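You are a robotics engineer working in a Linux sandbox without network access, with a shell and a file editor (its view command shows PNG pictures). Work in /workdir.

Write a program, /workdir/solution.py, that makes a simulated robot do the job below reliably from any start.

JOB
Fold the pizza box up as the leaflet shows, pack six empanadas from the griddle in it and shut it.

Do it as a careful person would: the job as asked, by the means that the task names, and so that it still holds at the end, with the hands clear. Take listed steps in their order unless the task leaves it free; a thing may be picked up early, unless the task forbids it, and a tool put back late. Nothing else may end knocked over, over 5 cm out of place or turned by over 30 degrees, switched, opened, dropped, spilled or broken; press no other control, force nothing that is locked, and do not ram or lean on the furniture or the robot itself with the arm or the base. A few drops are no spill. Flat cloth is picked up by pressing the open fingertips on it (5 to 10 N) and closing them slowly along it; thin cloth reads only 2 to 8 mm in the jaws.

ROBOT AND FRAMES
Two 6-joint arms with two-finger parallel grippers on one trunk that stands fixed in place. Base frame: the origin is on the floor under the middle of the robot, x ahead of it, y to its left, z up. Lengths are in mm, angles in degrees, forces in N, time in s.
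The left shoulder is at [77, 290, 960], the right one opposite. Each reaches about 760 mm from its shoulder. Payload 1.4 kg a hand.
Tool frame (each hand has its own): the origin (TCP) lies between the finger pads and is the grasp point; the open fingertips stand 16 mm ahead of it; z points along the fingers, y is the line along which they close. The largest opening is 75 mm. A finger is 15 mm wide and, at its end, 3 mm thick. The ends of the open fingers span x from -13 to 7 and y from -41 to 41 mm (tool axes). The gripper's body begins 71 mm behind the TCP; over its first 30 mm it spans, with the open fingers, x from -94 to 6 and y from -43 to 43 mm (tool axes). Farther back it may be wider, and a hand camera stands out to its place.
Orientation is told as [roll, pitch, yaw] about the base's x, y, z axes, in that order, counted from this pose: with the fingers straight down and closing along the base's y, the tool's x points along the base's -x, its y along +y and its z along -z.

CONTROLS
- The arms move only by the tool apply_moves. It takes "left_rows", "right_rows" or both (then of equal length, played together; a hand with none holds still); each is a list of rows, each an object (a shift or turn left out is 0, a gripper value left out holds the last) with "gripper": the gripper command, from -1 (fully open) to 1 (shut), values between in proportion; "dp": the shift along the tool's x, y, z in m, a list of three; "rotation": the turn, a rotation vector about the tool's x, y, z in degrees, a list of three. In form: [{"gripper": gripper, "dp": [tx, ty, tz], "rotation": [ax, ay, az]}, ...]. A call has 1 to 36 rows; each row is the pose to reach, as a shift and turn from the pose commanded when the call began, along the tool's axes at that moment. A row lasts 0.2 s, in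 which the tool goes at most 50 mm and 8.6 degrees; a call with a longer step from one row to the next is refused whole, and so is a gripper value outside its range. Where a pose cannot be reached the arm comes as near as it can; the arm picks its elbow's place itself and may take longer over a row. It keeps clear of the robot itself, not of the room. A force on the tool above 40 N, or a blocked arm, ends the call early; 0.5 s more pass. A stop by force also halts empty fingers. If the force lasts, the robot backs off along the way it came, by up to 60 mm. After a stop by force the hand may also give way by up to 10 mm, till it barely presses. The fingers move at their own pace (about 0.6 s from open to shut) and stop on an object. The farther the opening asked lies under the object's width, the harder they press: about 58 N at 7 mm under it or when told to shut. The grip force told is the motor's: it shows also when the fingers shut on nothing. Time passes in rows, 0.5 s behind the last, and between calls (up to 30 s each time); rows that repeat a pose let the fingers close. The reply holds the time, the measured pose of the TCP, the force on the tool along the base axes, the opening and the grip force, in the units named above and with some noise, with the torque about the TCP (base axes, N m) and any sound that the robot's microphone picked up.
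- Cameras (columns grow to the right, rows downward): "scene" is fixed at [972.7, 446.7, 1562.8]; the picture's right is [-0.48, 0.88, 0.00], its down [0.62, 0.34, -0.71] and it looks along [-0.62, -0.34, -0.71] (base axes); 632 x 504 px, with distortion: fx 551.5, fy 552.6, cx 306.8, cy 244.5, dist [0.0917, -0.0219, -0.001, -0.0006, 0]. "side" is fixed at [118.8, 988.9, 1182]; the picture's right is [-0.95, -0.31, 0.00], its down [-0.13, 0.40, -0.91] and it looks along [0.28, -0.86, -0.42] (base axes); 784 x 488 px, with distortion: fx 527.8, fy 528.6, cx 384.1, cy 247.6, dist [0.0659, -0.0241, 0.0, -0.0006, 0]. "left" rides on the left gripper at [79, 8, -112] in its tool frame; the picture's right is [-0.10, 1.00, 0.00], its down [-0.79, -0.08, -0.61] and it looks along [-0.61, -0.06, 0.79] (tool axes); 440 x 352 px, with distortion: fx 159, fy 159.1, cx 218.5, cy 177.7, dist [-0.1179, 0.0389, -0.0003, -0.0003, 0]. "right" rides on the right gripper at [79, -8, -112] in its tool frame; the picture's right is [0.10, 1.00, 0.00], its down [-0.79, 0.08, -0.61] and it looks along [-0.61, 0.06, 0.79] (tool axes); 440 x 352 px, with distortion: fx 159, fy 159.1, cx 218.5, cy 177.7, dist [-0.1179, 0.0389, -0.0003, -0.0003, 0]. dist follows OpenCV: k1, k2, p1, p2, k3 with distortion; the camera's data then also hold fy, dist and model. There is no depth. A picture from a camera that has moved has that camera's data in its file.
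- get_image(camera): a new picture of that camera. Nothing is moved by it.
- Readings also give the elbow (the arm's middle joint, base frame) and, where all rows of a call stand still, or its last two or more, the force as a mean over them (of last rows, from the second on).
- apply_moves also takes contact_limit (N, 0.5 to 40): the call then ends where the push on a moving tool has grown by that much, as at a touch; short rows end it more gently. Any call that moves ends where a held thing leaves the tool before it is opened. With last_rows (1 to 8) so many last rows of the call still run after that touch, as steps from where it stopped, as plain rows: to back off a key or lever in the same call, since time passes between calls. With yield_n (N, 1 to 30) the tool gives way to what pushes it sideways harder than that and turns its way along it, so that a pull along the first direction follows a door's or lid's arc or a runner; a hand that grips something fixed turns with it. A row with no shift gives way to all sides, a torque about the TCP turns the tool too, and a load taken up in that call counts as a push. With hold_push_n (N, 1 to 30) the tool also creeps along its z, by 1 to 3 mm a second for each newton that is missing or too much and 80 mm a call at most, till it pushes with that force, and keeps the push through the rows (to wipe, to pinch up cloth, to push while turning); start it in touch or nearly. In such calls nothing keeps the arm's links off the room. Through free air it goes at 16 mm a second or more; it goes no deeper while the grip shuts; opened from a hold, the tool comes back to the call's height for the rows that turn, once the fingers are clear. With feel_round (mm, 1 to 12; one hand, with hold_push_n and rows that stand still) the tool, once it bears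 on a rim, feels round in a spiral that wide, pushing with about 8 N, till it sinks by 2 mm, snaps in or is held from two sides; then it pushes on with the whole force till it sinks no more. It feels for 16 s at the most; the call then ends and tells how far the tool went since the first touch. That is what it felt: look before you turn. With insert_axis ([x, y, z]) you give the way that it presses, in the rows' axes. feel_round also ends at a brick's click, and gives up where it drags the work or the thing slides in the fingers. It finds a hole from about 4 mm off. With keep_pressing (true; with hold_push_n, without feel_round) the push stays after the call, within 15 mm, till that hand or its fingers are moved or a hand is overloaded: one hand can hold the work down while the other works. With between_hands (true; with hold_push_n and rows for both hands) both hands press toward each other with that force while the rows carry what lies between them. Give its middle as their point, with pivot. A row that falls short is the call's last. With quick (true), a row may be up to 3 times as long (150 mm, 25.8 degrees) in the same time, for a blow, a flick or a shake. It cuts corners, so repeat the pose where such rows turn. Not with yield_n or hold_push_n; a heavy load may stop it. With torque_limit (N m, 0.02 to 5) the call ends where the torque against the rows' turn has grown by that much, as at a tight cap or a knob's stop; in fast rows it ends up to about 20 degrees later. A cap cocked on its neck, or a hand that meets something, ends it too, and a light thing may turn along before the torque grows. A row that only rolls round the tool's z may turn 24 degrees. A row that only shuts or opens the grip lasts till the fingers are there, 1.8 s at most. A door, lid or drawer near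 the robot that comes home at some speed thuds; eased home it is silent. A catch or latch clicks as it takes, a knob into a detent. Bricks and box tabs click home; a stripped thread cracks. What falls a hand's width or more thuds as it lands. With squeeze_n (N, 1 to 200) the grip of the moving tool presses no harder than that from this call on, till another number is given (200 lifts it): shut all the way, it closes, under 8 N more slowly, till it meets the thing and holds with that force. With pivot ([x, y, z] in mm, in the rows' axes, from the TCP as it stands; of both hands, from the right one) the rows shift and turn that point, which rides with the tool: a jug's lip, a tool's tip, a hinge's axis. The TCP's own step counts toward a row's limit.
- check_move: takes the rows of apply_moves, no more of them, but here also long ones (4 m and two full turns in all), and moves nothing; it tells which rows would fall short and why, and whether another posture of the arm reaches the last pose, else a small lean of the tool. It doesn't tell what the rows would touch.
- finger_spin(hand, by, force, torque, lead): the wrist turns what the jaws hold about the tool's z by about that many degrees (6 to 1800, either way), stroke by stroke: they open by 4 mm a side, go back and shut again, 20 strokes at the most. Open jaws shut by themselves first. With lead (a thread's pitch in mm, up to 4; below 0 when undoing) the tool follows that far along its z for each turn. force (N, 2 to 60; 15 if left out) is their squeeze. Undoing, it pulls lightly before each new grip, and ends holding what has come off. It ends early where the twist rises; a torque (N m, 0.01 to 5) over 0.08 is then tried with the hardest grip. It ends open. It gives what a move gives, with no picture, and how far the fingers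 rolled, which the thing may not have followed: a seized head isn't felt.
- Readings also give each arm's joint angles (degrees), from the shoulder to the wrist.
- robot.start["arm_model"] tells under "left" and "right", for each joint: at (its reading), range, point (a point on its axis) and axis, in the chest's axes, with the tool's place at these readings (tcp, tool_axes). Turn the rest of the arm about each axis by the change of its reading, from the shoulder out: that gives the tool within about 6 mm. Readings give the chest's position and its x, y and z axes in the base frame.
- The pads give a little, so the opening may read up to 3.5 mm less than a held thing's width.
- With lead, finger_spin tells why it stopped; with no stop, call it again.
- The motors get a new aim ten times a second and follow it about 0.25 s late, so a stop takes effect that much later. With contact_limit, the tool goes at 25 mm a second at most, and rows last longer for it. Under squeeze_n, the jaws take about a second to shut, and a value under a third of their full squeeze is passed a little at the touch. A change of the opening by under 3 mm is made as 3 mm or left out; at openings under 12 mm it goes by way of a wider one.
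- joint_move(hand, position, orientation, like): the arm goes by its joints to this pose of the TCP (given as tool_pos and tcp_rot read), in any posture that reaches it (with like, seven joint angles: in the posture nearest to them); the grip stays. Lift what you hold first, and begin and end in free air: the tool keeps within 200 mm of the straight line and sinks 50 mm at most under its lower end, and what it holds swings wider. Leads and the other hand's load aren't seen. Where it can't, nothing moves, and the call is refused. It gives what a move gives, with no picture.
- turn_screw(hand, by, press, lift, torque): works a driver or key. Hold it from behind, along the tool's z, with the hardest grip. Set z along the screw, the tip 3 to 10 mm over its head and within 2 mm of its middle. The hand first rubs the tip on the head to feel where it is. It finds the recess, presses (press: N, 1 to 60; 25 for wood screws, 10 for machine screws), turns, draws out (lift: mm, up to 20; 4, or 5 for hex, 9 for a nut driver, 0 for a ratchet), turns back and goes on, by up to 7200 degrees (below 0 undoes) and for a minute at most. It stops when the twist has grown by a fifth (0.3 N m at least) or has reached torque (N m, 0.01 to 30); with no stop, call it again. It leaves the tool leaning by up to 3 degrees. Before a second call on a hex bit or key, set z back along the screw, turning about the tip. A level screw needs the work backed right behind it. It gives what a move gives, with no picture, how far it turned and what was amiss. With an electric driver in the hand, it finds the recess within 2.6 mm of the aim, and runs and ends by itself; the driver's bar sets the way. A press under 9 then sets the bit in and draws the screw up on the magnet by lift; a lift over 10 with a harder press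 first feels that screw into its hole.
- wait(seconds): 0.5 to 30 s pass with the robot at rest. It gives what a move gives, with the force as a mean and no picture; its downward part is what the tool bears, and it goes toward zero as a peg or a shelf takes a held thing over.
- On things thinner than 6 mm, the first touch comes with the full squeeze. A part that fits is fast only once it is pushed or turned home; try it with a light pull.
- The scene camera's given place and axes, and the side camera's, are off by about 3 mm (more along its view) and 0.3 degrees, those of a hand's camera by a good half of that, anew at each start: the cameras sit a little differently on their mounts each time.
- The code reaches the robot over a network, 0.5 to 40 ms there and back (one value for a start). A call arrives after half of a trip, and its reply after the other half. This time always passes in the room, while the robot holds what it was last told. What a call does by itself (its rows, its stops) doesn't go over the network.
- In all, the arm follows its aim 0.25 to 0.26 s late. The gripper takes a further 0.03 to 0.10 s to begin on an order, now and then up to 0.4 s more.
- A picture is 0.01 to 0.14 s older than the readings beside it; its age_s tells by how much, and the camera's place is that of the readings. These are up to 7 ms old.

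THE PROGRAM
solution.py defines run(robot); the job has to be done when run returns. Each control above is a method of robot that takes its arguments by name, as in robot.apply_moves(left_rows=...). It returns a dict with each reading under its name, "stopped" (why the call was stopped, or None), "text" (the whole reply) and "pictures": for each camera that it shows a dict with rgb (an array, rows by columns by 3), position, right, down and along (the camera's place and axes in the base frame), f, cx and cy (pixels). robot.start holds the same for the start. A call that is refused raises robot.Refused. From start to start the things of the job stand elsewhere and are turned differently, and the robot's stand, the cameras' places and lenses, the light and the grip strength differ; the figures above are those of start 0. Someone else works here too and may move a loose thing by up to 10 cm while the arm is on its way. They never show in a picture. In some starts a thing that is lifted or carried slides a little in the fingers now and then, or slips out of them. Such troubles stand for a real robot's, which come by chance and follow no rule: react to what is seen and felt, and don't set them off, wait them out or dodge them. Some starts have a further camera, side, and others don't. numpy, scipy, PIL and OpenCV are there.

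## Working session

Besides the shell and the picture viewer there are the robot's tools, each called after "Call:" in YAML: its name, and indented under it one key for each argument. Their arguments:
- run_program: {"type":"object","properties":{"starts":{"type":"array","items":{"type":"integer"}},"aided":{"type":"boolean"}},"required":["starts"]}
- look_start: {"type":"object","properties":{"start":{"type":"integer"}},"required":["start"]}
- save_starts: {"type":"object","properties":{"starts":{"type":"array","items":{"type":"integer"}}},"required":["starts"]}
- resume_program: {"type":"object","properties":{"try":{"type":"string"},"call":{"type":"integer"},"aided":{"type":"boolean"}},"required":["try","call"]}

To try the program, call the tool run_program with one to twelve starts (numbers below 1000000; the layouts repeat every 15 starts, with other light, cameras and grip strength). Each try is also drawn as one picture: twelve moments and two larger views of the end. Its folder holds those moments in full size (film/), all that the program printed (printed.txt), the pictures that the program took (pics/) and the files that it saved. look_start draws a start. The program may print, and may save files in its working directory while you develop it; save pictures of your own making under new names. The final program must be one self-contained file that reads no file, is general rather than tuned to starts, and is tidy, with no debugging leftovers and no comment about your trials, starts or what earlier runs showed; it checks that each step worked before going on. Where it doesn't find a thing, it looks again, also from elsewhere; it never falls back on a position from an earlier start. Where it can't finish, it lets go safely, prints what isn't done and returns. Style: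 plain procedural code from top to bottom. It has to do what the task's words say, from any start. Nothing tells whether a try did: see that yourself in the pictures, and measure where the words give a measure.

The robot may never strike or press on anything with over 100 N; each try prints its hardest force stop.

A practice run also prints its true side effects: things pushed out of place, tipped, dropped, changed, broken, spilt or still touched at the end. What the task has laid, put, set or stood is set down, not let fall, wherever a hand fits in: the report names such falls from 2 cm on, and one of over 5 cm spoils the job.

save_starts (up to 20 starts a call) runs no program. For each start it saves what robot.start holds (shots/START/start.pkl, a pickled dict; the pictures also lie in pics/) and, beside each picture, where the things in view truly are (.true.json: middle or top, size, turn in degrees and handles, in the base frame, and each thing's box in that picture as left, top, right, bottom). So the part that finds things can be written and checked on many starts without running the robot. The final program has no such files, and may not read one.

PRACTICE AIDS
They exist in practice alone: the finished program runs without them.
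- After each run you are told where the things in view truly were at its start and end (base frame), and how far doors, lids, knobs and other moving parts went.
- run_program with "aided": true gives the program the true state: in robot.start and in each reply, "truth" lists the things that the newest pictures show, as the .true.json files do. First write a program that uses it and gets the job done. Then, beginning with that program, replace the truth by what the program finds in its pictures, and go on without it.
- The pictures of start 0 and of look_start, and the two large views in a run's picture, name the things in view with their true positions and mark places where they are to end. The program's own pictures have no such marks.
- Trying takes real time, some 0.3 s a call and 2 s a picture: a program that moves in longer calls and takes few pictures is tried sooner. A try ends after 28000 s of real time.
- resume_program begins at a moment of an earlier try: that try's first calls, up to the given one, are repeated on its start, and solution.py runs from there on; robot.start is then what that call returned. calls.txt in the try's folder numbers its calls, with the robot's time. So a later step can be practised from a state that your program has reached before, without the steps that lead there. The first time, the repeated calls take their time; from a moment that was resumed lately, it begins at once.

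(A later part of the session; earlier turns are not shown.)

```bash
cd /workdir; cat dev/fold.py dev/f2.py
```

```text
from ex import *
Z=np.array([0,0,-1.])
def G(w): return 1-w/37.5
sin=lambda a: np.sin(np.radians(a)); cos=lambda a: np.cos(np.radians(a))
def shift(h,at,d,psi=0):
    at=np.array([*at,3.]); d=np.array([*d,0.]); R=ori(psi); n=d/np.linalg.norm(d)
    mv(h,(at+[0,0,70],R,75),(at+[0,0,10],R,75),(at,R,75,0,None,8*Z),step=15)
    mv(h,(at+d,R,75,0,None,8*Z+5*n),step=10)
    mv(h,(at+d,R,75,0,None,8*Z),(at+d+[0,0,70],R,75),step=15); snap(h); wait(.5); setbox()
class Flap:
    def __init__(s,h,hinge,psi,name,L,pitch=0,flip=1):
        s.h,s.name,s.L=h,name,L; s.e=np.array([*hinge,0.]); s.d=rz(psi)@[0,1,0]; s.o=flip
        s.O=lambda a: ori(psi,a,pitch)@rz(0 if flip>0 else 180); s.zt=6*abs(sin(pitch))
    def P(s,x,z): return s.e+x*s.d+[0,0,z+s.zt]
def crack(f,D=22,sq=16,top=24,turn=5):
    h,O,o,L=f.h,f.O,f.o,f.L; x=L*cos(angle(f.name))+4
    mv(h,(f.P(x-75,70),O(0),75,-o),squeeze_n=sq)
    mv(h,(f.P(x-75,14),O(-2.3),75,-o),(f.P(x-75,2),O(-2.3),75,-o,None,D*Z,2*Z),step=12)
    mv(h,(f.P(x-75,2),O(-2.3),70,-o,0.0,D*Z,2*Z),tag='close')
    w=S['r'][h+'_gripper_width']
    mv(h,(f.P(x-75,2),O(top),w-2,-o,0.,D*Z),turn=turn,tag='crack')
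    mv(h,(f.P(x-75,2),O(top),75,-o,None,5*Z),(f.P(x-75,8),O(0),75,-o),(f.P(x-75,70),O(0),75,-o),turn=8); snap(h); wait(.5,'rest'); setbox()
def grab(f,sq=30,al=42):
    h,O,o,L=f.h,f.O,f.o,f.L; t0=angle(f.name); s=min(28,L*sin(t0)-1); plog('--- grab',f.name,t0,s)
    X=lambda t: L*cos(t)+1.5*sin(t); Zt=lambda t: 1.5+L*sin(t)-1.5*cos(t)-s; Wd=lambda t: s*cos(t)/sin(t)+3/sin(t)
    mv(h,(f.P(X(t0)+5,70),O(0),75,o),squeeze_n=sq)
    mv(h,(f.P(X(t0)+5,max(Zt(t0),0)),O(-3),75,o,None,1*Z),step=15,tag='in')
    w0=min(70,Wd(t0)+2)
    mv(h,(f.P(X(t0),max(Zt(t0),0)),O(-3),w0,o,None,1*Z),(f.P(X(t0)-1,max(Zt(t0),0)),O(-3),w0,o,None,1*Z),step=3,tag='near')
    ts=t0+(90-t0)*np.linspace(0,1,9)[1:]**1.5; way=[(f.P(X(t),Zt(t)),O(0),Wd(t),o,G(Wd(t)-2) if t<80 else 1,2*Z) for t in ts]
    mv(h,*way[:3],tag='th%.0f'%ts[2]); mv(h,*way[3:6],tag='th%.0f'%ts[5]); mv(h,*way[6:],way[-1],tag='th90')
    r=L-s; T=lambda t,r=r: f.P(r*cos(t)+1.5*sin(t),1.5+r*sin(t)-1.5*cos(t))
    mv(h,*[(T(90+a),O(a),3,o,1,3*Z) for a in np.linspace(0,al,8)[1:]],tag='rolled',turn=8); snap(h)
    t=90+al; zt=T(t)[2]-f.zt; way=[]
    for a in np.linspace(al,np.degrees(np.arcsin((zt-7)/75)),6):
        way.append((T(t),O(a),min(75,(zt-7)/sin(a)),o,None,8*Z))
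    mv(h,*way,turn=8,tag='opened')
    way=[(T(x),O(np.degrees(np.arcsin(max(0,T(x)[2]-f.zt-7)/75))),75,o,None,12*Z) for x in np.linspace(t,178,7)[1:]]
    mv(h,*way,turn=8,tag='flat'); snap(h)
    mv(h,*[(T(x,r),O(12),75,o) for x in(150,120,100)],(f.P(40,r),O(5),75,o),(f.P(40,90),O(0),75,o),turn=8,step=15); snap(h); wait(.5,'rest'); setbox()
def foldup(f,goal=80):
    plog('=====',f.name)
    for i in range(5):
        a=angle(f.name)
        if a>goal: break
        crack(f) if a<13 else grab(f)
def lean(h,tip,psi=None,least=0,room=22):
    "hand pointing away from its shoulder, leaning no more than needed"
    p=B['c']+B['R']@np.array(tip,float); d=p-[60,-300*SG[h],0]
    az=np.degrees(np.arctan2(d[1],d[0])-np.arctan2(B['R'][1,0],B['R'][0,0]))
    for t in range(least,55,3):
        R=rz(az)@ry(-t)@rz(0 if psi is None else psi-az)@R0
        a,A=reading(h,p-B['R']@R@[0,0,16],B['R']@R); q=ik(h,a,A)
        if q[2]>25+room: break
    return R,t
def hold(h,uv,F=22,least=0):
    R,t=lean(h,[*uv,3],least=least); z=3+6*sin(t); plog('hold',h,uv,t); HOLD[h]=(uv,R,z)
    mv(h,([*uv,90],R,75)); mv(h,([*uv,z+12],R,75),([*uv,z],R,75,0,None,F*Z),step=15,tag='held')
def letgo(h,up=90):
    uv,R,z=HOLD.pop(h); mv(h,([*uv,z],R,75),([*uv,up],R,75),step=20)
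def arcfold(f,top=172,k=0.005):
    h,O,o,L=f.h,f.O,f.o,f.L; t0=angle(f.name); s0=min(18,L*sin(t0)-4); plog('--- arc',f.name,t0,s0)
    X=lambda t: L*cos(t)+1.5*sin(t); Ez=lambda t: 1.5+L*sin(t)-1.5*cos(t); r=L-18
    M=lambda t: k*min(t-t0,0.424*t+7)*1000
    T=lambda t: f.P(r*cos(t)+1.5*sin(t),1.5+r*sin(t)-1.5*cos(t)); N=lambda t: -f.d*sin(t)-Z*cos(t)
    mv(h,(f.P(X(t0)+9,70),O(0),75,o)); mv(h,(f.P(X(t0)+9,Ez(t0)-s0),O(0),75,o),step=20,tag='in')
    way=[(f.P(X(t0),Ez(t0)-s0),O(0),75,o,None,-3*f.d)]
    for t in np.arange(t0,90,8):
        s=np.interp(t,[50,90],[s0,18]); way.append((f.P(X(t),Ez(t)-s),O(0),75,o,None,-4*f.d-Z*np.interp(t,[50,80],[2,0])))
    mv(h,*way[:5],step=6,tag='a'); 
    if way[5:]: mv(h,*way[5:],step=8,tag='b')
    way=[(T(t),O(0),75,o,None,N(t)*M(t)/r) for t in np.linspace(95,top,9)]
    mv(h,*way[:4],tag='c'); mv(h,*way[4:7],tag='d'); mv(h,*way[7:],way[-1],tag='e'); snap(h)
    mv(h,*[(T(t),O(0),75,o) for t in(150,120,90)],(f.P(20,r+5),O(0),75,o),(f.P(20,90),O(0),75,o),step=15); snap(h); wait(.5,'rest'); setbox()
def foldup(f,top=172,k=0.005):
    plog('=====',f.name)
    for i in range(4):
        if angle(f.name)>13: break
        crack(f)
    arcfold(f,top,k)
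def crack2(f,a=8,D=16,F2=4,sq=11,top=33,turn=7):
    h,O,o,L=f.h,f.O,f.o,f.L; t0=angle(f.name); w=a+L*cos(t0)+6; r0=-np.degrees(3/w)
    plog('--- crack2',f.name,a,D,F2,sq,top,turn)
    mv(h,(f.P(-a,70),O(0),w,-o),squeeze_n=sq)
    mv(h,(f.P(-a,14),O(r0),w,-o),(f.P(-a,2),O(r0),w,-o,None,D*Z,F2*Z),step=12)
    mv(h,(f.P(-a,2),O(r0),w-6,-o,1,D*Z,F2*Z),tag='close')
    w=S['r'][h+'_gripper_width']
    mv(h,(f.P(-a,2),O(top),w-1,-o,1,D*Z),turn=turn,tag='crack')
    mv(h,(f.P(-a,2),O(top),75,-o,None,5*Z),(f.P(-a-12,8),O(top/2),75,-o),(f.P(-a-12,70),O(0),75,-o),turn=8); snap(h); wait(.5,'rest'); setbox()
FL=dict(RS=Flap('left',(101.5,40),-90,'right side',51.8),LS=Flap('left',(-101.5,60),90,'left side',51.8,flip=-1),
 RW=Flap('left',(97.1,255),-90,'right lid wing',44),LW=Flap('left',(-97.1,255),90,'left lid wing',44,flip=-1),LF=Flap('left',(0,346),0,'lid flap',44.3),
 IW=Flap('right',(0,-159.3),180,'inner wall',50.2,flip=-1))
def lift1(f,mode,P=8,lead=5,top=40,steps=(8,16,24,32,40)):
    h,L=f.h,f.L; plog('--- lift1',f.name,mode,P,lead); psi=np.degrees(np.arctan2(f.d[1],f.d[0]))-90
    O=(lambda a: ori(psi,a)@rz(90)@np.eye(3)) if mode=='x' else f.O
    if mode=='x' and (O(0)[:,0]@f.d)>0: O=lambda a: ori(psi,a)@rz(-90)
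    half=6 if mode=='x' else 3
    def T(t,dx=0,dz=0):
        a=t+lead; c=f.P(L*cos(t)+dx,L*sin(t)+dz); return c+half*(f.d*cos(a)-Z*sin(a))
    mv(h,(T(0,7,70),O(lead),0),squeeze_n=200); snap(h)
    mv(h,(T(0,7,12),O(lead),0),(T(0,7),O(lead),0,0,None,4*Z),step=12,tag='down')
    mv(h,(T(0),O(lead),0,0,None,4*Z-P*f.d),step=6,tag='push')
    t0=0
    for t1 in steps:
        mv(h,*[(T(t),O(t+lead),0,0,None,-P*(f.d*cos(t)-Z*sin(t))+min(2.5,t/6)*(-f.d*sin(t)-Z*cos(t))) for t in np.linspace(t0,t1,int((t1-t0)/4)+1)[1:]],tag='t%d'%t1); t0=t1
    mv(h,(T(t0,12),O(t0+lead),0),(T(t0,15,50),O(10),0)); snap(h); wait(.5,'rest'); setbox()
def crack3(f,D=16,F2=6,top=36,n=5,aend=8):
    h,O,o,L=f.h,f.O,f.o,f.L; t0=angle(f.name); plog('--- crack3',f.name,D,F2,top,n)
    x0=L*cos(t0); r0=-2.3
    mv(h,(f.P(x0+4-75,70),O(0),75,-o),squeeze_n=200)
    mv(h,(f.P(x0+4-75,14),O(r0),75,-o),(f.P(x0+4-75,2),O(r0),75,-o,None,D*Z,F2*Z),step=12)
    a0=min(67-x0,aend+12)
    mv(h,(f.P(-a0,2),O(r0),a0+x0,-o,G(a0+x0-1.5),D*Z,F2*Z),tag='close')
    way=[]
    for s in np.linspace(0,1,n+1)[1:]:
        t=top*s; a=a0+(aend-a0)*s; dx,dz=a+L*cos(t),L*sin(t); w=np.hypot(dx,dz)
        way.append((f.P(-a,2),O(r0+np.degrees(np.arctan2(dz,dx))),w,-o,G(w-1.5),(D+2)*Z))
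    mv(h,*way,turn=8.5,tag='crack'); R=way[-1][1]
    mv(h,(f.P(-a,2),R,75,-o,None,5*Z),(f.P(-a-12,8),O(15),75,-o),(f.P(-a-12,70),O(0),75,-o),turn=8); snap(h); wait(.5,'rest'); setbox()
def tipnow(h,f):
    p,R=true(h); return (p+R@[0,f*S['r'][h+'_gripper_width']/2,16]-B['c'])@B['R']
def crack4(f,D=18,Fi=4,sq=13,top=36,turn=3,a=16):
    h,O,o,L=f.h,f.O,f.o,f.L; t0=angle(f.name); plog('--- crack4',f.name,D,Fi,sq,top,turn,a)
    x0=L*cos(t0); w=min(75,a+x0+7); r0=-np.degrees(3/w); P=f.P(x0+7-w,3)
    mv(h,(P+[0,0,67],O(0),w,-o),squeeze_n=sq)
    mv(h,(P+[0,0,10],O(r0),w,-o),(P,O(r0),w,-o,None,3*Z,3*Z),step=12,tag='land')
    P=tipnow(h,-o)
    mv(h,(P,O(r0),w,-o,None,D*Z,3*Z-2*f.d),(P,O(r0),w-7,-o,1,D*Z,3*Z-Fi*f.d),tag='close')
    w=S['r'][h+'_gripper_width']; P=tipnow(h,-o); a=w-x0; way=[]
    for t in np.arange(turn,top+1,turn)*1.0:
        dx,dz=a+L*cos(max(t,t0)),L*sin(t)
        way.append((P,O(r0+np.degrees(np.arctan2(dz,dx))),np.hypot(dx,dz),-o,1,D*Z,-Fi*f.d))
    mv(h,*way,turn=8.5,tag='crack'); R=way[-1][1]
    mv(h,(P,R,75,-o,None,5*Z),(P-8*f.d+[0,0,6],O(15),75,-o),(P-8*f.d+[0,0,67],O(0),75,-o),turn=8); snap(h); wait(.5,'rest'); setbox()
def foldup(f,top=140,k=0.005):
    plog('=====',f.name)
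    for i in range(4):
        if angle(f.name)>9: break
        crack4(f,top=36)
    arcfold(f,top,k)
SS=np.linspace(0,66,23)
FING=np.array([[x,y*np.interp(s,[0,16,71],[3,7,22])*(1 if x>0 else .6),-s] for s in SS for x in(6,np.interp(s,[0,16,44,66],[-6,-20,-50,-94])) for y in(-1,1)])
def reachout(R,d,up):
    P=FING@R.T; return (P[P[:,2]<up]@d).max()
def ear(h,su,sv,R,top=140,r=40,zt=24):
    nm=('right' if su>0 else 'left'); sg=angle(nm+' side'); name=nm+(' back ear' if sv>0 else ' front ear'); plog('=====',name,sg)
    e=np.array([su*cos(sg),0,sin(sg)]); n=np.array([-su*sin(sg),0,cos(sg)]); v=np.array([0,sv,0.]); H=np.array([su*101.5,sv*98.2,1.5])+zt*e
    def T(t,gap=0):
        m=sin(t)*v-cos(t)*n; return H+r*(cos(t)*v+sin(t)*n)+m*(1.5+gap+reachout(R,-m,50-zt))
    m=lambda t: sin(t)*v-cos(t)*n
    t0=angle(name)
    mv(h,(T(t0,10)+[0,0,60],R,0),squeeze_n=200); mv(h,(T(t0,10),R,0),tag='in')
    ts=np.linspace(t0,top,15); way=[(T(t),R,0,0,None,-m(t)*(0.5+t/100)) for t in ts]
    mv(h,*way[:8],tag='half'); mv(h,*way[8:],way[-1],tag='top'); snap(h)
    mv(h,*[(T(t,2),R,0) for t in(120,100,80)],(T(70,8),R,0),(T(70,8)+[0,0,60],R,0)); snap(h); wait(.5,'rest'); setbox()
def recover(h,g=-1):
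    p,R=cmd[h]; play({h:[(p,R,g),(p,R,g),(p+[0,0,70],R,g)]},quiet=True); cmd[h]=pose(S['r'],h); snap(h); wait(.5,'recovered'); setbox()
def foldup(f,top=140,k=0.005):
    plog('=====',f.name)
    for i in range(4):
        if angle(f.name)>9: break
        try: crack4(f,top=36)
        except Far: recover(f.h)
    arcfold(f,top,k)
def grab2(f,al=0,D=6,sq=45):
    h,O,o,L=f.h,f.O,f.o,f.L; t0=angle(f.name); s=min(26,L*sin(t0)-1); plog('--- grab2',f.name,t0,s)
    X=lambda t: L*cos(t)+1.5*sin(t); Zt=lambda t: 1.5+L*sin(t)-1.5*cos(t)-s; Wd=lambda t: s*cos(t)/sin(t)+3/sin(t)
    w0=min(75,Wd(t0)+18); low=Zt(t0)<4; r0=-2.3*low
    mv(h,(f.P(X(t0)+8,70),O(0),w0,o),squeeze_n=sq)
    mv(h,(f.P(X(t0)+8,Zt(t0)+10),O(r0),w0,o),(f.P(X(t0)+8,Zt(t0)),O(r0),w0,o,None,low*3*Z),step=15,tag='in')
    ts=np.degrees(np.arctan2(s,np.linspace(s/np.tan(np.radians(t0)),0,11)))
    way=[(f.P(X(t),Zt(t)),O(0),Wd(t),o,G(Wd(t)-3) if t<89 else 1,(D if low else 2)*Z) for t in ts]
    mv(h,*way[:6],tag='th%.0f'%ts[5]); mv(h,*way[6:],way[-1],tag='th90')
    r=L-s; T=lambda t,r=r: f.P(r*cos(t)+1.5*sin(t),1.5+r*sin(t)-1.5*cos(t))
    if al:
        way=[(T(90+a),O(a),3,o,1,3*Z) for a in np.linspace(0,al,8)]
        mv(h,*way[1:],tag='rolled',turn=8); mv(h,*way[-2::-1],tag='back',turn=8)
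    mv(h,(f.P(10,r),O(0),60),(f.P(12,r),O(0),60),(f.P(20,75),O(0),60),step=20); snap(h); wait(.5,'rest'); setbox()
def foldup(f,al=45):
    plog('=====',f.name)
    for i in range(7):
        a=angle(f.name)
        if a>60: break
        try: crack4(f) if a<9 else grab2(f,al*(a>28))
        except Far: recover(f.h)
FL['IW']=Flap('left',(0,-159.3),180,'inner wall',50.2,flip=-1)
from front import *
import model as M
def hingelift(top=30,v=50):
    h='left'; plog('--- hingelift'); sg=angle('right side'); P=np.array([101.5,v,20.]); H=np.array([0,-101.5,1.5])
    R=ry(-8)@ori(-90); mv(h,(P+[0,0,70],R,50),squeeze_n=40); mv(h,(P,R,50),*[(P,R,3,0,1)]*5,tag='grip')
    way=[(H+rx(t)@(P-H),rx(t)@R,3,0,1,np.array([0,0,3*min(1,t/12)])) for t in np.linspace(0,top,9)]
    mv(h,*way,tag='up'); snap(h); wait(4,'dw'); mv(h,*[w[:5] for w in way[::-1]],tag='down')
    mv(h,*[(P,R,50)]*3,(P+[0,0,80],R,50)); snap(h); wait(.5,'rest'); setbox()
def C(t1,f,r=36):
    t=t1+f; k=np.clip((f-20)/70,0,1); a=np.array([-cos(t1),sin(t1)])*51.2+[0,1.5]; w=t1+min(f,90)
    return a+6.6*np.array([-cos(w),sin(w)])+r*np.array([-cos(t),sin(t)])-3.5*np.array([sin(t),cos(t)])
def sweep(u=-10,p=-28):
    h='right'; plog('--- sweep'); O=lambda l: ori(0,l,p); t0=angle('front wall'); zt=1.7+6*sin(-p)*cos(45)
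    def E(t,s=18): return FP(-108*cos(t)+s*sin(45)-5,max(zt,108*sin(t)-s*cos(45)),u)
    mv(h,(FP(-128,70,u),O(45),0),squeeze_n=60); mv(h,(FP(-128,zt+2,u),O(45),0),(E(t0),O(45),0),step=12,tag='in')
    N=lambda t: np.array([0,sin(t),cos(t)])
    mv(h,*[(E(t),O(45),0,0,None,N(t)*3*min(1,(t-t0)/12)) for t in np.linspace(t0,45,6)],step=8,tag='45'); snap(h)
    def way(t1,f,l,w,F,F2=None): return (FP(*C(t1,f),u),O(l),w,1,None,F*N(t1+f),F2)
    for i,a in enumerate(((58,10,45,0,3),(72,10,45,0,3),(88,12,45,15,3.5),(92,30,45,30,5),(92,50,42,42,5.5),(91,70,36,48,5.5),(90,90,30,48,5.5))):
        track(h,[way(*a)],'%d/%d'%a[:2],step=8,reset=i==0,gain=.5); snap(h)
    snap('side'); mark('roll')
    for f,l,D,Fv in((105,24,7,1),(120,18,8,2),(135,12,8,3),(150,6,7,4),(165,0,5,4)):
        U=C(90,f,32); w=(U[0]+2)/cos(l)
        track(h,[(FP(*U,u),O(l),w,1,None,D*Z,[0,Fv,0])],tag='phi%d'%f,step=4,turn=3,gain=.5); snap(h)
    snap('side')
    mv(h,*[(FP(8,24,u),O(0),10,1,1,3*Z,[0,1,0])]*5,tag='shut'); snap(h); snap('side')
    mv(h,*[(FP(20,20,u),O(0),40,1)]*3,tag='open'); mv(h,(FP(20,100,u),O(0),40,1)); snap(h); snap('side'); wait(.5,'rest')
def hold2(h,uv,t,psi,F=20,w=0):
    R=leanR(h,[*uv,3],t,psi); z=3+6*abs(R[2,0])+(w/2+1)*abs(R[2,1]); HOLD[h]=(uv,R,z,w)
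    mv(h,([*uv,90],R,w),squeeze_n=200); mv(h,([*uv,z+12],R,w),([*uv,z-1],R,w),([*uv,z-2],R,w),([*uv,z-2],R,w,0,None,F*Z/3),([*uv,z-2],R,w,0,None,F*Z),step=15,tag='held')
def hingelift(top=30,v=50,D=20):
    h='left'; plog('--- hingelift'); P=np.array([101.5,v,20.]); H=np.array([0,-101.5,1.5])
    R=ry(-1)@ori(-90); mv(h,(P+[0,0,70],R,50),squeeze_n=25); mv(h,(P,R,50),*[(P,R,3,0,1)]*5,tag='grip')
    way=[(H+rx(t)@(P-H),ry(-t/6)@rx(t*.8)@R,3,0,1,np.array([0,0,3*min(1,t/12)])) for t in np.linspace(0,top,9)]
    mv(h,*way,tag='up'); snap(h); wait(4,'dw'); mv(h,*[w[:5] for w in way[:2:-1]],tag='down'); letgo2('right')
    mv(h,*[w[:5] for w in way[2::-1]],(P,R,3,0,1,D*Z),tag='pressed',squeeze_n=200)
def nudge(f,top=100):
    h,O,o=f.h,f.O,f.o; r=36; T=lambda t: f.P(r*cos(t)+1.5*sin(t),1.5+r*sin(t)-1.5*cos(t))
    mv(h,(f.P(30,80),O(0),0)); mv(h,(f.P(30,35),O(0),0),(T(top)+3*f.d,O(0),0,0,None,-2*f.d),step=10,tag='nudged'); mv(h,(f.P(30,35),O(0),0),(f.P(30,90),O(0),0),step=10); wait(.5,'rest')
def sweep(u=-10,p=-28):
    h='right'; plog('--- sweep'); O=lambda l: ori(0,l,p); t0=angle('front wall'); zt=1.7+6*sin(-p)*cos(45)
    def E(t,s=18): return FP(-108*cos(t)+s*sin(45)-5,max(zt,108*sin(t)-s*cos(45)),u)
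    mv(h,(FP(-128,70,u),O(45),0),squeeze_n=60); mv(h,(FP(-128,zt+2,u),O(45),0),(E(t0),O(45),0),step=12,tag='in')
    N=lambda t: np.array([0,sin(t),cos(t)])
    mv(h,*[(E(t),O(45),0,0,None,N(t)*3*min(1,(t-t0)/12)) for t in np.linspace(t0,45,6)],step=8,tag='45'); snap(h)
    def way(t1,f,l,w,F,F2=None): return (FP(*C(t1,f),u),O(l),w,1,None,F*N(t1+f),F2)
    for i,a in enumerate(((58,10,45,0,3),(72,10,45,0,3),(88,12,45,15,3.5),(90,30,45,30,5),(90,50,42,42,5.5),(90,70,36,48,5.5),(90,90,30,48,5.5))):
        track(h,[way(*a)],'%d/%d'%a[:2],step=8,reset=i==0,gain=.5); snap(h); a[1]>20 and (snap('side'),wait(.5,''))
    mark('roll')
    for f,l,D,Fv in((105,24,7,1),(120,18,8,2),(135,12,8,3),(150,6,7,4),(165,0,5,4)):
        U=C(90,f,32); w=(U[0]+2)/cos(l)
        e=track(h,[(FP(*U,u),O(l),w,1,None,D*Z,[0,Fv,0])],tag='phi%d'%f,step=4,turn=3,gain=.5); snap(h)
        if e[2]>20: raise Far()
    snap('side')
    mv(h,*[(FP(8,24,u),O(0),10,1,1,3*Z,[0,1,0])]*5,tag='shut'); snap(h); snap('side')
    mv(h,*[(FP(20,20,u),O(0),40,1)]*3,tag='open'); mv(h,(FP(20,100,u),O(0),40,1)); snap(h); snap('side'); wait(.5,'rest')
def lock(u=-10,p=-28):
    h='right'; O=lambda l: ori(0,l,p); way=[]
    for f,l,D,Fv,r in((105,24,7,1,32),(120,18,7,2,35),(135,12,7,3,39),(150,5,6,4,43)):
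        U=C(90,f,r); w=(U[0]+2)/cos(l); way.append((FP(*U,u),O(l),w,1,None,D*Z,[0,Fv,0]))
    mv(h,*way,step=6,turn=3,tag='150')
    mv(h,(FP(28,6,u),O(0),31,1,None,6*Z,[0,2,0]),step=6,tag='low')
    mv(h,*[(FP(8,6,u),O(0),10,1,1,2*Z,[0,1,0])]*6,tag='shut',squeeze_n=200); snap(h); snap('side')
    mv(h,*[(FP(20,10,u),O(0),34,1)]*3,tag='open'); mv(h,(FP(20,100,u),O(0),34,1)); snap(h); snap('side'); wait(.5,'rest')
def lock(u=-10,p=-28):
    h='right'; O=lambda l: ori(0,l,p)
    def way(f,l,D,Fv,r):
        U=C(90,f,r); w=(U[0]+2)/cos(l); return (FP(*U,u),O(l),w,1,None,D*Z,[0,Fv,0])
    mv(h,way(100,15,7,2,38),way(110,0,8,4,42),step=6,turn=4,tag='110')
    mv(h,way(122,-3,10,5,43),way(135,-3,12,5,44),step=6,tag='135')
    for D in(13,17,21):
        mv(h,(FP(29,6,u),O(-3),32,1,None,D*Z,[0,5,0]),step=6,tag='low')
        if tipnow(h,1)[2]<10: break
    mv(h,(FP(29,6,u),O(-3),32,1,None,3*Z,[0,5,0]),*[(FP(8,6,u),O(0),10,1,1,0*Z,[0,3,0])]*6,tag='shut',squeeze_n=200,step=8); snap(h); snap('side')
    mv(h,*[(FP(20,10,u),O(0),34,1)]*3,tag='open'); mv(h,(FP(20,100,u),O(0),34,1)); snap(h); snap('side'); wait(.5,'rest')
```

```bash
cd /workdir; cat dev/f3.py
```

```text
from f2 import *
def grab3(f,al=55,D=6,sq=45,dw=7):
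    h,O,o,L=f.h,f.O,f.o,f.L; t0=angle(f.name); s=min(26,L*sin(t0)-1); plog('--- grab3',f.name,t0,s)
    X=lambda t: L*cos(t)+1.5*sin(t); Zt=lambda t: 1.5+L*sin(t)-1.5*cos(t)-s; Wd=lambda t: s*cos(t)/sin(t)+3/sin(t)
    w0=min(75,Wd(t0)+18); low=Zt(t0)<4; r0=-2.3*low
    mv(h,(f.P(X(t0)+8,70),O(0),w0,o),squeeze_n=sq)
    mv(h,(f.P(X(t0)+8,Zt(t0)+10),O(r0),w0,o),(f.P(X(t0)+8,Zt(t0)),O(r0),w0,o,None,low*3*Z),step=15,tag='in')
    ts=np.degrees(np.arctan2(s,np.linspace(s/np.tan(np.radians(t0)),0,11)))
    way=[(f.P(X(t),Zt(t)),O(0),Wd(t),o,G(Wd(t)-3) if t<89 else 1,(D if low else 2)*Z) for t in ts]
    mv(h,*way,way[-1],tag='th90')
    r=L-s; T=lambda t,r=r: f.P(r*cos(t)+1.5*sin(t),1.5+r*sin(t)-1.5*cos(t))
    if al:
        way=[(T(90+a),O(a),3,o,1,3*Z) for a in np.linspace(0,al,9)]
        mv(h,*way[1:],tag='rolled',turn=8); snap(h); wait(dw,'dwell'); mv(h,*way[-2::-1],tag='back',turn=8)
    mv(h,(f.P(10,r),O(0),60),(f.P(12,r),O(0),60),(f.P(20,75),O(0),60),step=20); snap(h); wait(.5,'rest'); setbox()
def wing(f,al=55):
    plog('=====',f.name)
    for i in range(7):
        a=angle(f.name)
        if a>70: break
        try: crack4(f) if a<9 else grab3(f,al*(a>28))
        except Far: recover(f.h)
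def shove(x,y,yaw,h='left',su=1,v=60):
    P=np.array([101.5*su,v,28.]); R=ori(-90)
    mv(h,(P+[0,0,70],R,40),squeeze_n=30); mv(h,(P,R,40),*[(P,R,3,0,1)]*5,tag='grip')
    d=(np.array([x,y,740])-B['c'])@B['R']; a=yaw-np.degrees(np.arctan2(B['R'][1,0],B['R'][0,0]))
    P=d+rz(a)@P; R=rz(a)@R
    mv(h,(P,R,3,0,1),*[(P,R,3,0,1)]*2,*[(P,R,40)]*3,(P+[0,0,80],R,40),step=15,tag='moved'); snap(h); wait(.5,'shoved'); setbox()
def empanadas(): return [t for t in S['r']['truth'] if t['name']=='empanada']
def pack1(e,uv,p=-30,sq=4):
    h='right'; yaw=np.degrees(np.arctan2(B['R'][1,0],B['R'][0,0])); c=(np.array(e['centre'])-B['c'])@B['R']; a=(e['yaw']-yaw+90)%180-90
    R=ori(a,0,p); o=rz(a)@[4,0,0]; P=np.array([c[0],c[1],10.])+o
    mv(h,(P+[0,0,90],R,62),squeeze_n=sq); snap(h); mv(h,(P,R,62),step=15,tag='down'); mv(h,(P,R,0,0,1),tag='shut'); mv(h,(P,R,0,0,1),tag='shut2')
    mv(h,(P+[0,0,90],R,0,0,1),step=20,tag='up'); snap(h); w=S['r'][h+'_gripper_width']
    R=ori(0,0,p); P=np.array([uv[0]+4,uv[1],10.])
    mv(h,(P+[0,0,90],R,0,0,1),tag='over'); snap(h); mv(h,(P,R,0,0,1),step=12,tag='set'); mv(h,*[(P,R,w+10)]*3,(P+[0,0,90],R,w+10),step=15,tag='off'); snap(h)
    plog([(((np.array(t['centre'])-B['c'])@B['R']).round().tolist(),t['yaw'],t['tilt']) for t in empanadas() if t['centre'][1]>-50])
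def squeeze(f,top=160,a=56,r=35,D=10,dw=6,rmax=32,sq=14):
    "inner tip stands on the panel, outer finger folds the flap over"
    h,O,o,L=f.h,f.O,f.o,f.L; t0=angle(f.name); plog('--- squeeze',f.name,t0)
    def geom(t,a):
        T=np.array([r*cos(t)+1.5*sin(t)+a,r*sin(t)-1.5*cos(t)-1.5]); E=np.array([L*cos(t)+1.5*sin(t)+a,L*sin(t)-1.5*cos(t)-1.5])
        rho=min(np.degrees(np.arctan2(T[1],T[0])),rmax,max(0,t-45)*.7); c=np.array([cos(rho),sin(rho)])
        return rho,max(E@c,T@c)
    a=min(a,75-6-L*cos(t0)); rho,w=geom(t0,a); P=f.P(-a,3); plog('a',a)
    mv(h,(P+[0,0,67],O(rho),75,-o),squeeze_n=sq)
    mv(h,(P+[0,0,10],O(rho),75,-o),(P-[0,0,1],O(rho),75,-o),(P-[0,0,1],O(rho),75,-o,None,D*Z),step=15,tag='land')
    way=[]
    for t in np.linspace(t0,top,16):
        rho,w=geom(t,a); N=-f.d*sin(t)-Z*cos(t); F=N*5*min(1,(t-t0)/30)
        way.append((P,O(rho),min(w,75),-o,None,D*Z-F*[1,1,0],F))
    for k in range(0,16,4): mv(h,*way[k:k+4],tag='%d'%np.linspace(t0,top,16)[k+3],turn=8.5)
    snap(h); wait(dw,'dwell')
    mv(h,*[(*w[:5],D*Z) for w in way[-2:4:-2]],(P,O(20),75,-o,None,D*Z),(P,O(20),75,-o),(P+[0,0,75],O(10),75,-o),turn=8.5); snap(h); wait(.5,'rest'); setbox()
def lidpt(b,l,s,n=0,u=0):
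    "point s along the lid, n off its outer face"
    t=b+l; return np.array([u,101.5+52.5*cos(b)+s*cos(t)+n*sin(t),1.5+52.5*sin(b)+s*sin(t)-n*cos(t)])
def liftlid(top=55,u=0):
    h='left'; P=lambda t: lidpt(t*.75,t*.25,192,-20,u)
    mv(h,(P(0)+[0,0,80],ori(0),40),squeeze_n=25); mv(h,(P(0),ori(0),40),*[(P(0),ori(0),3,0,1)]*5,tag='grip')
    ts=np.linspace(0,top,9); way=[(P(t),ori(0,t*.9),3,0,1,1.2*np.array([0,-sin(t),cos(t)])) for t in ts]
    for k in(1,5): mv(h,*way[k:k+4],tag='%d'%ts[k+3],step=25); snap('side'); wait(.5,'')
    wait(5,'dwell')
    mv(h,*[w[:5] for w in way[7:4:-1]],tag='back'); a=way[5]
    mv(h,*[(a[0],a[1],50)]*3,(a[0]-a[1][:,2]*50,a[1],50),(a[0]+[0,0,80],ori(0),50),step=20); snap('side'); wait(.5,'rest')
def show(t=''):
    snap('side'); wait(.5,t)
def liftlid(top=50,u=0,p=-20):
    h='left'; P=lambda t: lidpt(t*.55,t*.45,192,-22,u); O=lambda t: ori(0,min(t*.85,40),p)
    mv(h,(P(0)+[0,0,80],O(0),40),squeeze_n=25); mv(h,(P(0),O(0),40),*[(P(0),O(0),3,0,1)]*5,tag='grip')
    ts=np.linspace(0,top,9); way=[(P(t),O(t),3,0,1,1.2*np.array([0,-sin(t),cos(t)])) for t in ts]
    mv(h,*way[1:],tag='top',step=25); show(); wait(4,'dwell')
    mv(h,*[w[:5] for w in way[7:2:-1]],tag='back'); a=way[3]
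    mv(h,*[(a[0],a[1],50)]*3,(a[0]-a[1][:,2]*50,a[1],50),(a[0]+[0,0,80],O(0),50),step=20); show('rest')
def raiselid(u=0,p=-20):
    h='left'; b,l=angle('back wall'),angle('lid'); O=lambda lam: ori(0,-lam,p)
    def E(b,l,lam,s=22): return lidpt(b,l,193,2,u)+s*np.array([0,-sin(lam),-cos(lam)])+3*np.array([0,cos(lam),-sin(lam)])
    mv(h,(E(b,l,40)+[0,45,80],O(40),0),squeeze_n=200); mv(h,(E(b,l,40)+[0,30,0],O(40),0),(E(b,l,40)+[0,5,0],O(40),0),tag='behind')
    for a in((20,20,40),(35,25,30),(55,30,20)):
        mv(h,(E(*a),O(a[2]),0,0,None,1.5*np.array([0,-1,0])),step=20,tag=str(a)); show()
def shutlid(u=0,p=0):
    h='left'; R=ori(0,0,p)
    for a in((72,33),(85,40),(88,55),(88,68),(88,78),(90,86),(90,90)):
        t=sum(a); s=150; F=np.interp(t,[150,180],[1.5,6])*np.array([0,-sin(t),cos(t)])
        mv(h,(lidpt(*a,s,3,u),R,0,0,None,F),step=15,tag=str(a)); show()
    wait(8,'dwell'); snap('scene')
    mv(h,(lidpt(90,90,150,2,u),R,0),(lidpt(90,90,150,100,u),R,0),step=10); show('rest'); wait(5,'later')
def show(t=''):
    snap('side'); snap('scene'); wait(.5,t)
def holdfront(u=-20,p=-25):
    h='right'; R=ori(0,0,p); P=np.array([u,-98,33.])
    mv(h,(P+[0,0,70],R,34),squeeze_n=200); mv(h,(P,R,34),*[(P,R,10,0,1)]*4,(P,R,10,0,1,4*Z),tag='front held',step=20); HOLD[h]=(P,R)
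def dropfront():
    h='right'; P,R=HOLD.pop(h); mv(h,*[(P,R,34)]*3,(P+[0,0,45],R,34),(P+[0,-150,90],R,34),step=20)
def liftlid(top=62,u=0,p=-25):
    h='left'; P=lambda t: lidpt(t*.85,t*.15,192,-22,u); O=lambda t: ori(0,min(t*.95,55),p)
    mv(h,(P(0)+[0,0,80],O(0),40),squeeze_n=25); mv(h,(P(0),O(0),40),*[(P(0),O(0),3,0,1)]*5,tag='grip')
    ts=np.linspace(0,top,9); way=[(P(t),O(t),3,0,1,1.2*np.array([0,-sin(t),cos(t)])+2*min(1,t/15)*np.array([0,cos(t),sin(t)])) for t in ts]
    mv(h,*way[1:],tag='top',step=25); show(); wait(4,'dwell')
    mv(h,*[w[:5] for w in way[7:3:-1]],tag='back'); a=way[4]
    mv(h,*[(a[0],a[1],50)]*3,(a[0]-a[1][:,2]*50,a[1],50),(a[0]+[0,0,80],O(0),50),step=20); show('rest')
def raiselid(b=27,l=3,u=0,s=140):
    h='left'; O=lambda t: rz(0)@ori(0,-max(0,min(68,108-t)),-max(12,min(38,(108-t)*.6)))
    P=lidpt(b,l,s,8,u); R=O(b+l); d=R[:,2]
    mv(h,(P-d*110+[60,0,120],O(60),0),squeeze_n=200); mv(h,(P-d*110,R,0),(P,R,0),tag='behind')
    for a in((45,10),(65,14),(82,18),(90,25),(90,38)):
        t=sum(a); mv(h,(lidpt(*a,s,3,u),O(t),0,0,None,1.6*np.array([0,-sin(t),cos(t)])),step=20,tag=str(a)); show()
def shutlid(u=0,p=0,s=140):
    h='left'; R=ori(0,0,p)
    for a in((88,50),(86,62),(85,72),(85,82),(90,86),(90,90)):
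        t=sum(a); F=np.interp(t,[150,180],[2,8])*np.array([0,-sin(t),cos(t)])
        mv(h,(lidpt(*a,s,2,u),R,0,0,None,F),step=15,tag=str(a)); show()
    wait(8,'dwell')
    mv(h,(lidpt(90,90,s,2,u),R,0),(lidpt(90,90,s,100,u),R,0),step=10); show('rest'); wait(5,'later')
def pack1(e,uv,p=-30,sq=4,w=39):
    h='right'; yaw=np.degrees(np.arctan2(B['R'][1,0],B['R'][0,0])); c=(np.array(e['centre'])-B['c'])@B['R']; a=(e['yaw']-yaw+90)%180-90
    R=ori(a,0,p); o=rz(a)@[4,0,0]; P=np.array([c[0],c[1],7.])+o
    mv(h,(P+[0,0,70],R,62),squeeze_n=sq); mv(h,(P,R,62),step=15); mv(h,*[(P,R,w)]*6,tag='shut'); snap(h)
    mv(h,(P+[0,0,66],R,w),step=20,tag='up'); snap(h)
    R=ori(0,0,p); P=np.array([uv[0]+4,uv[1],7.])
    mv(h,(P+[0,0,66],R,w)); mv(h,(P,R,w),step=12,tag='set'); mv(h,*[(P,R,w+12)]*3,(P+[0,0,80],R,w+12),step=15); snap(h)
def holdfront(u=-35,p=-36):
    h='right'; R=ori(0,0,p); P=np.array([u,-98,33.])
    mv(h,(P+[0,0,70],R,34),squeeze_n=200); mv(h,(P,R,34),*[(P,R,10,0,1)]*4,(P,R,10,0,1,4*Z),tag='front held',step=20); HOLD[h]=(P,R)
def raiselid(b=12,l=0,u=30):
    h='left'; O=lambda lam: ori(0,-lam,-12-lam*.4)
    def E(b,l,lam,s=30):
        R=O(lam); return lidpt(b,l,193,2,u)+s*R[:,2]+4*R[:,1]
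    mv(h,(E(b,l,55)+[0,75,90],O(55),0),squeeze_n=200); mv(h,(E(b,l,55)+[0,60,0],O(55),0),(E(b,l,55)+[0,10,0],O(55),0),tag='behind')
    for a in((25,5,55,35),(45,10,48,45),(65,14,35,55),(82,18,20,60),(90,25,8,60)):
        t=a[0]+a[1]; P=E(*a) if t<70 else lidpt(a[0],a[1],140,4,u)
        mv(h,(P,O(a[2]),0,0,None,1.5*np.array([0,-sin(t),cos(t)])),step=20,tag=str(a)); show()
def dropfront():
    h='right'; P,R=HOLD.pop(h); mv(h,*[(P,R,34)]*3,(P+[-15,0,30],R,34),(P+[-15,-150,60],R,34),step=20)
def shutlid(u=30,p=-12,s=140):
    h='left'; R=ori(0,0,p)
    for a in((90,38),(88,50),(86,62),(85,72),(85,82),(90,86),(90,90)):
        t=sum(a); F=np.interp(t,[150,180],[2,8])*np.array([0,-sin(t),cos(t)])
        mv(h,(lidpt(*a,s,2,u),R,0,0,None,F),step=15,tag=str(a)); show()
    wait(8,'dwell')
    mv(h,(lidpt(90,90,s,2,u),R,0),(lidpt(90,90,s,100,u),R,0),step=10); show('rest'); wait(5,'later')
def pack1(e,uv,p=-30,sq=3,w=39):
    h='right'; yaw=np.degrees(np.arctan2(B['R'][1,0],B['R'][0,0])); c=(np.array(e['centre'])-B['c'])@B['R']; a=(e['yaw']-yaw+90)%180-90
    R=ori(a,0,p); o=rz(a)@[4,0,0]; P=np.array([c[0],c[1],7.])+o
    mv(h,(P+[0,0,70],R,62),squeeze_n=sq); mv(h,(P,R,62),step=15); F=[]
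    for w in(48,44.8,41.6,38.4):
        mv(h,*[(P,R,w)]*4); F+=[S['r'][h+'_gripper_width'],S['r'][h+'_grasp_force']]
        if F[-1]>2: break
    mv(h,(P+[0,0,66],R,w),step=20); plog(F,S['r'][h+'_gripper_width'],S['r'][h+'_grasp_force'],S['r'][h+'_wrist_force'])
    R=ori(0,0,p); P=np.array([uv[0]+4,uv[1],7.])
    mv(h,(P+[0,0,66],R,w)); mv(h,(P,R,w),step=12); mv(h,*[(P,R,w+12)]*3,(P+[0,0,80],R,w+12),step=15)
def squeeze(f,top=160,a=50,r=35,D=10,dw=6,rmax=32,sq=14):
    h,O,o,L=f.h,f.O,f.o,f.L; t0=angle(f.name); plog('--- squeeze',f.name,t0)
    def geom(t,a):
        T=np.array([r*cos(t)+1.5*sin(t)+a,r*sin(t)-1.5*cos(t)-1.5]); E=np.array([L*cos(t)+1.5*sin(t)+a,L*sin(t)-1.5*cos(t)-1.5])
        rho=min(np.degrees(np.arctan2(T[1],T[0])),rmax,max(0,t-45)*.7); c=np.array([cos(rho),sin(rho)])
        return rho,max(E@c,T@c)
    P=f.P(-a,3); rho=5
    mv(h,(P+[0,0,67],O(rho),75,-o),squeeze_n=sq)
    mv(h,(P+[0,0,10],O(rho),75,-o),(P-[0,0,1],O(rho),75,-o),(P-[0,0,1],O(rho),75,-o,None,D*Z),step=15,tag='land')
    way=[]
    for t in np.linspace(t0,top,16):
        rho,w=geom(t,a); N=-f.d*sin(t)-Z*cos(t); F=N*5*min(1,(t-t0)/30)
        way.append((P,O(rho),min(w,75),-o,None,D*Z-F*[1,1,0],F))
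    for k in range(0,16,8): mv(h,*way[k:k+8],tag='%d'%np.linspace(t0,top,16)[k+7],turn=8.5)
    wait(dw,'dwell')
    mv(h,*[(*w[:5],D*Z) for w in way[-2:4:-2]],(P,O(20),75,-o,None,D*Z),(P,O(20),75,-o),(P+[0,0,75],O(10),75,-o),turn=8.5); snap(h); wait(.5,'rest'); setbox()
def liftlid(top=50,u=30,p=-25):
    h='left'; P=lambda t: lidpt(t*.85,t*.15,189,-22,u); O=lambda t: ori(0,min(10+t,58),p)
    mv(h,(P(0)+[0,0,80],O(0),40),squeeze_n=25); mv(h,(P(0),O(0),40),*[(P(0),O(0),3,0,1)]*5,tag='grip')
    ts=np.linspace(0,top,9); way=[(P(t),O(t),3,0,1,1.2*np.array([0,-sin(t),cos(t)])+2*min(1,t/15)*np.array([0,cos(t),sin(t)])) for t in ts]
    mv(h,*way[1:],tag='top',step=25); wait(5,'dwell')
    mv(h,*[w[:5] for w in way[7:3:-1]],tag='back'); a=way[4]
    mv(h,*[(a[0],a[1],50)]*3,(a[0]-a[1][:,2]*50,a[1],50),(a[0]+[0,0,80],O(0),50),step=20); show('rest')
def stopfront(u=-50):
    h='right'; P,R=HOLD.pop(h); mv(h,*[(P,R,34)]*3,(P+[-15,0,30],R,34),(P+[-15,-40,40],R,0),step=20)
    R=ori(0,30,-25); mv(h,([u,-125,25],R,0),([u,-106,22],R,0),step=15,tag='stop')
def shutlid(u=30,p=-12,s=140):
    h='left'; R=ori(0,0,p)
    for a in((90,25),(90,38),(90,52),(90,66),(90,74),(90,82),(90,90)):
        t=sum(a); F=np.interp(t,[150,180],[2,6])*np.array([0,-sin(t),cos(t)])
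        mv(h,(lidpt(*a,s,2,u),R,0,0,None,F),step=15,tag=str(a))
        if t>160: show()
    mv(h,(lidpt(90,90,s,2,u),R,0,0,None,15*Z),tag='hard')
    wait(8,'dwell'); mv('right',([-50,-170,60],ori(0,30,-25),0))
    mv(h,(lidpt(90,90,s,2,u),R,0),(lidpt(90,90,s,100,u),R,0),step=10); show('rest'); wait(5,'later')
```

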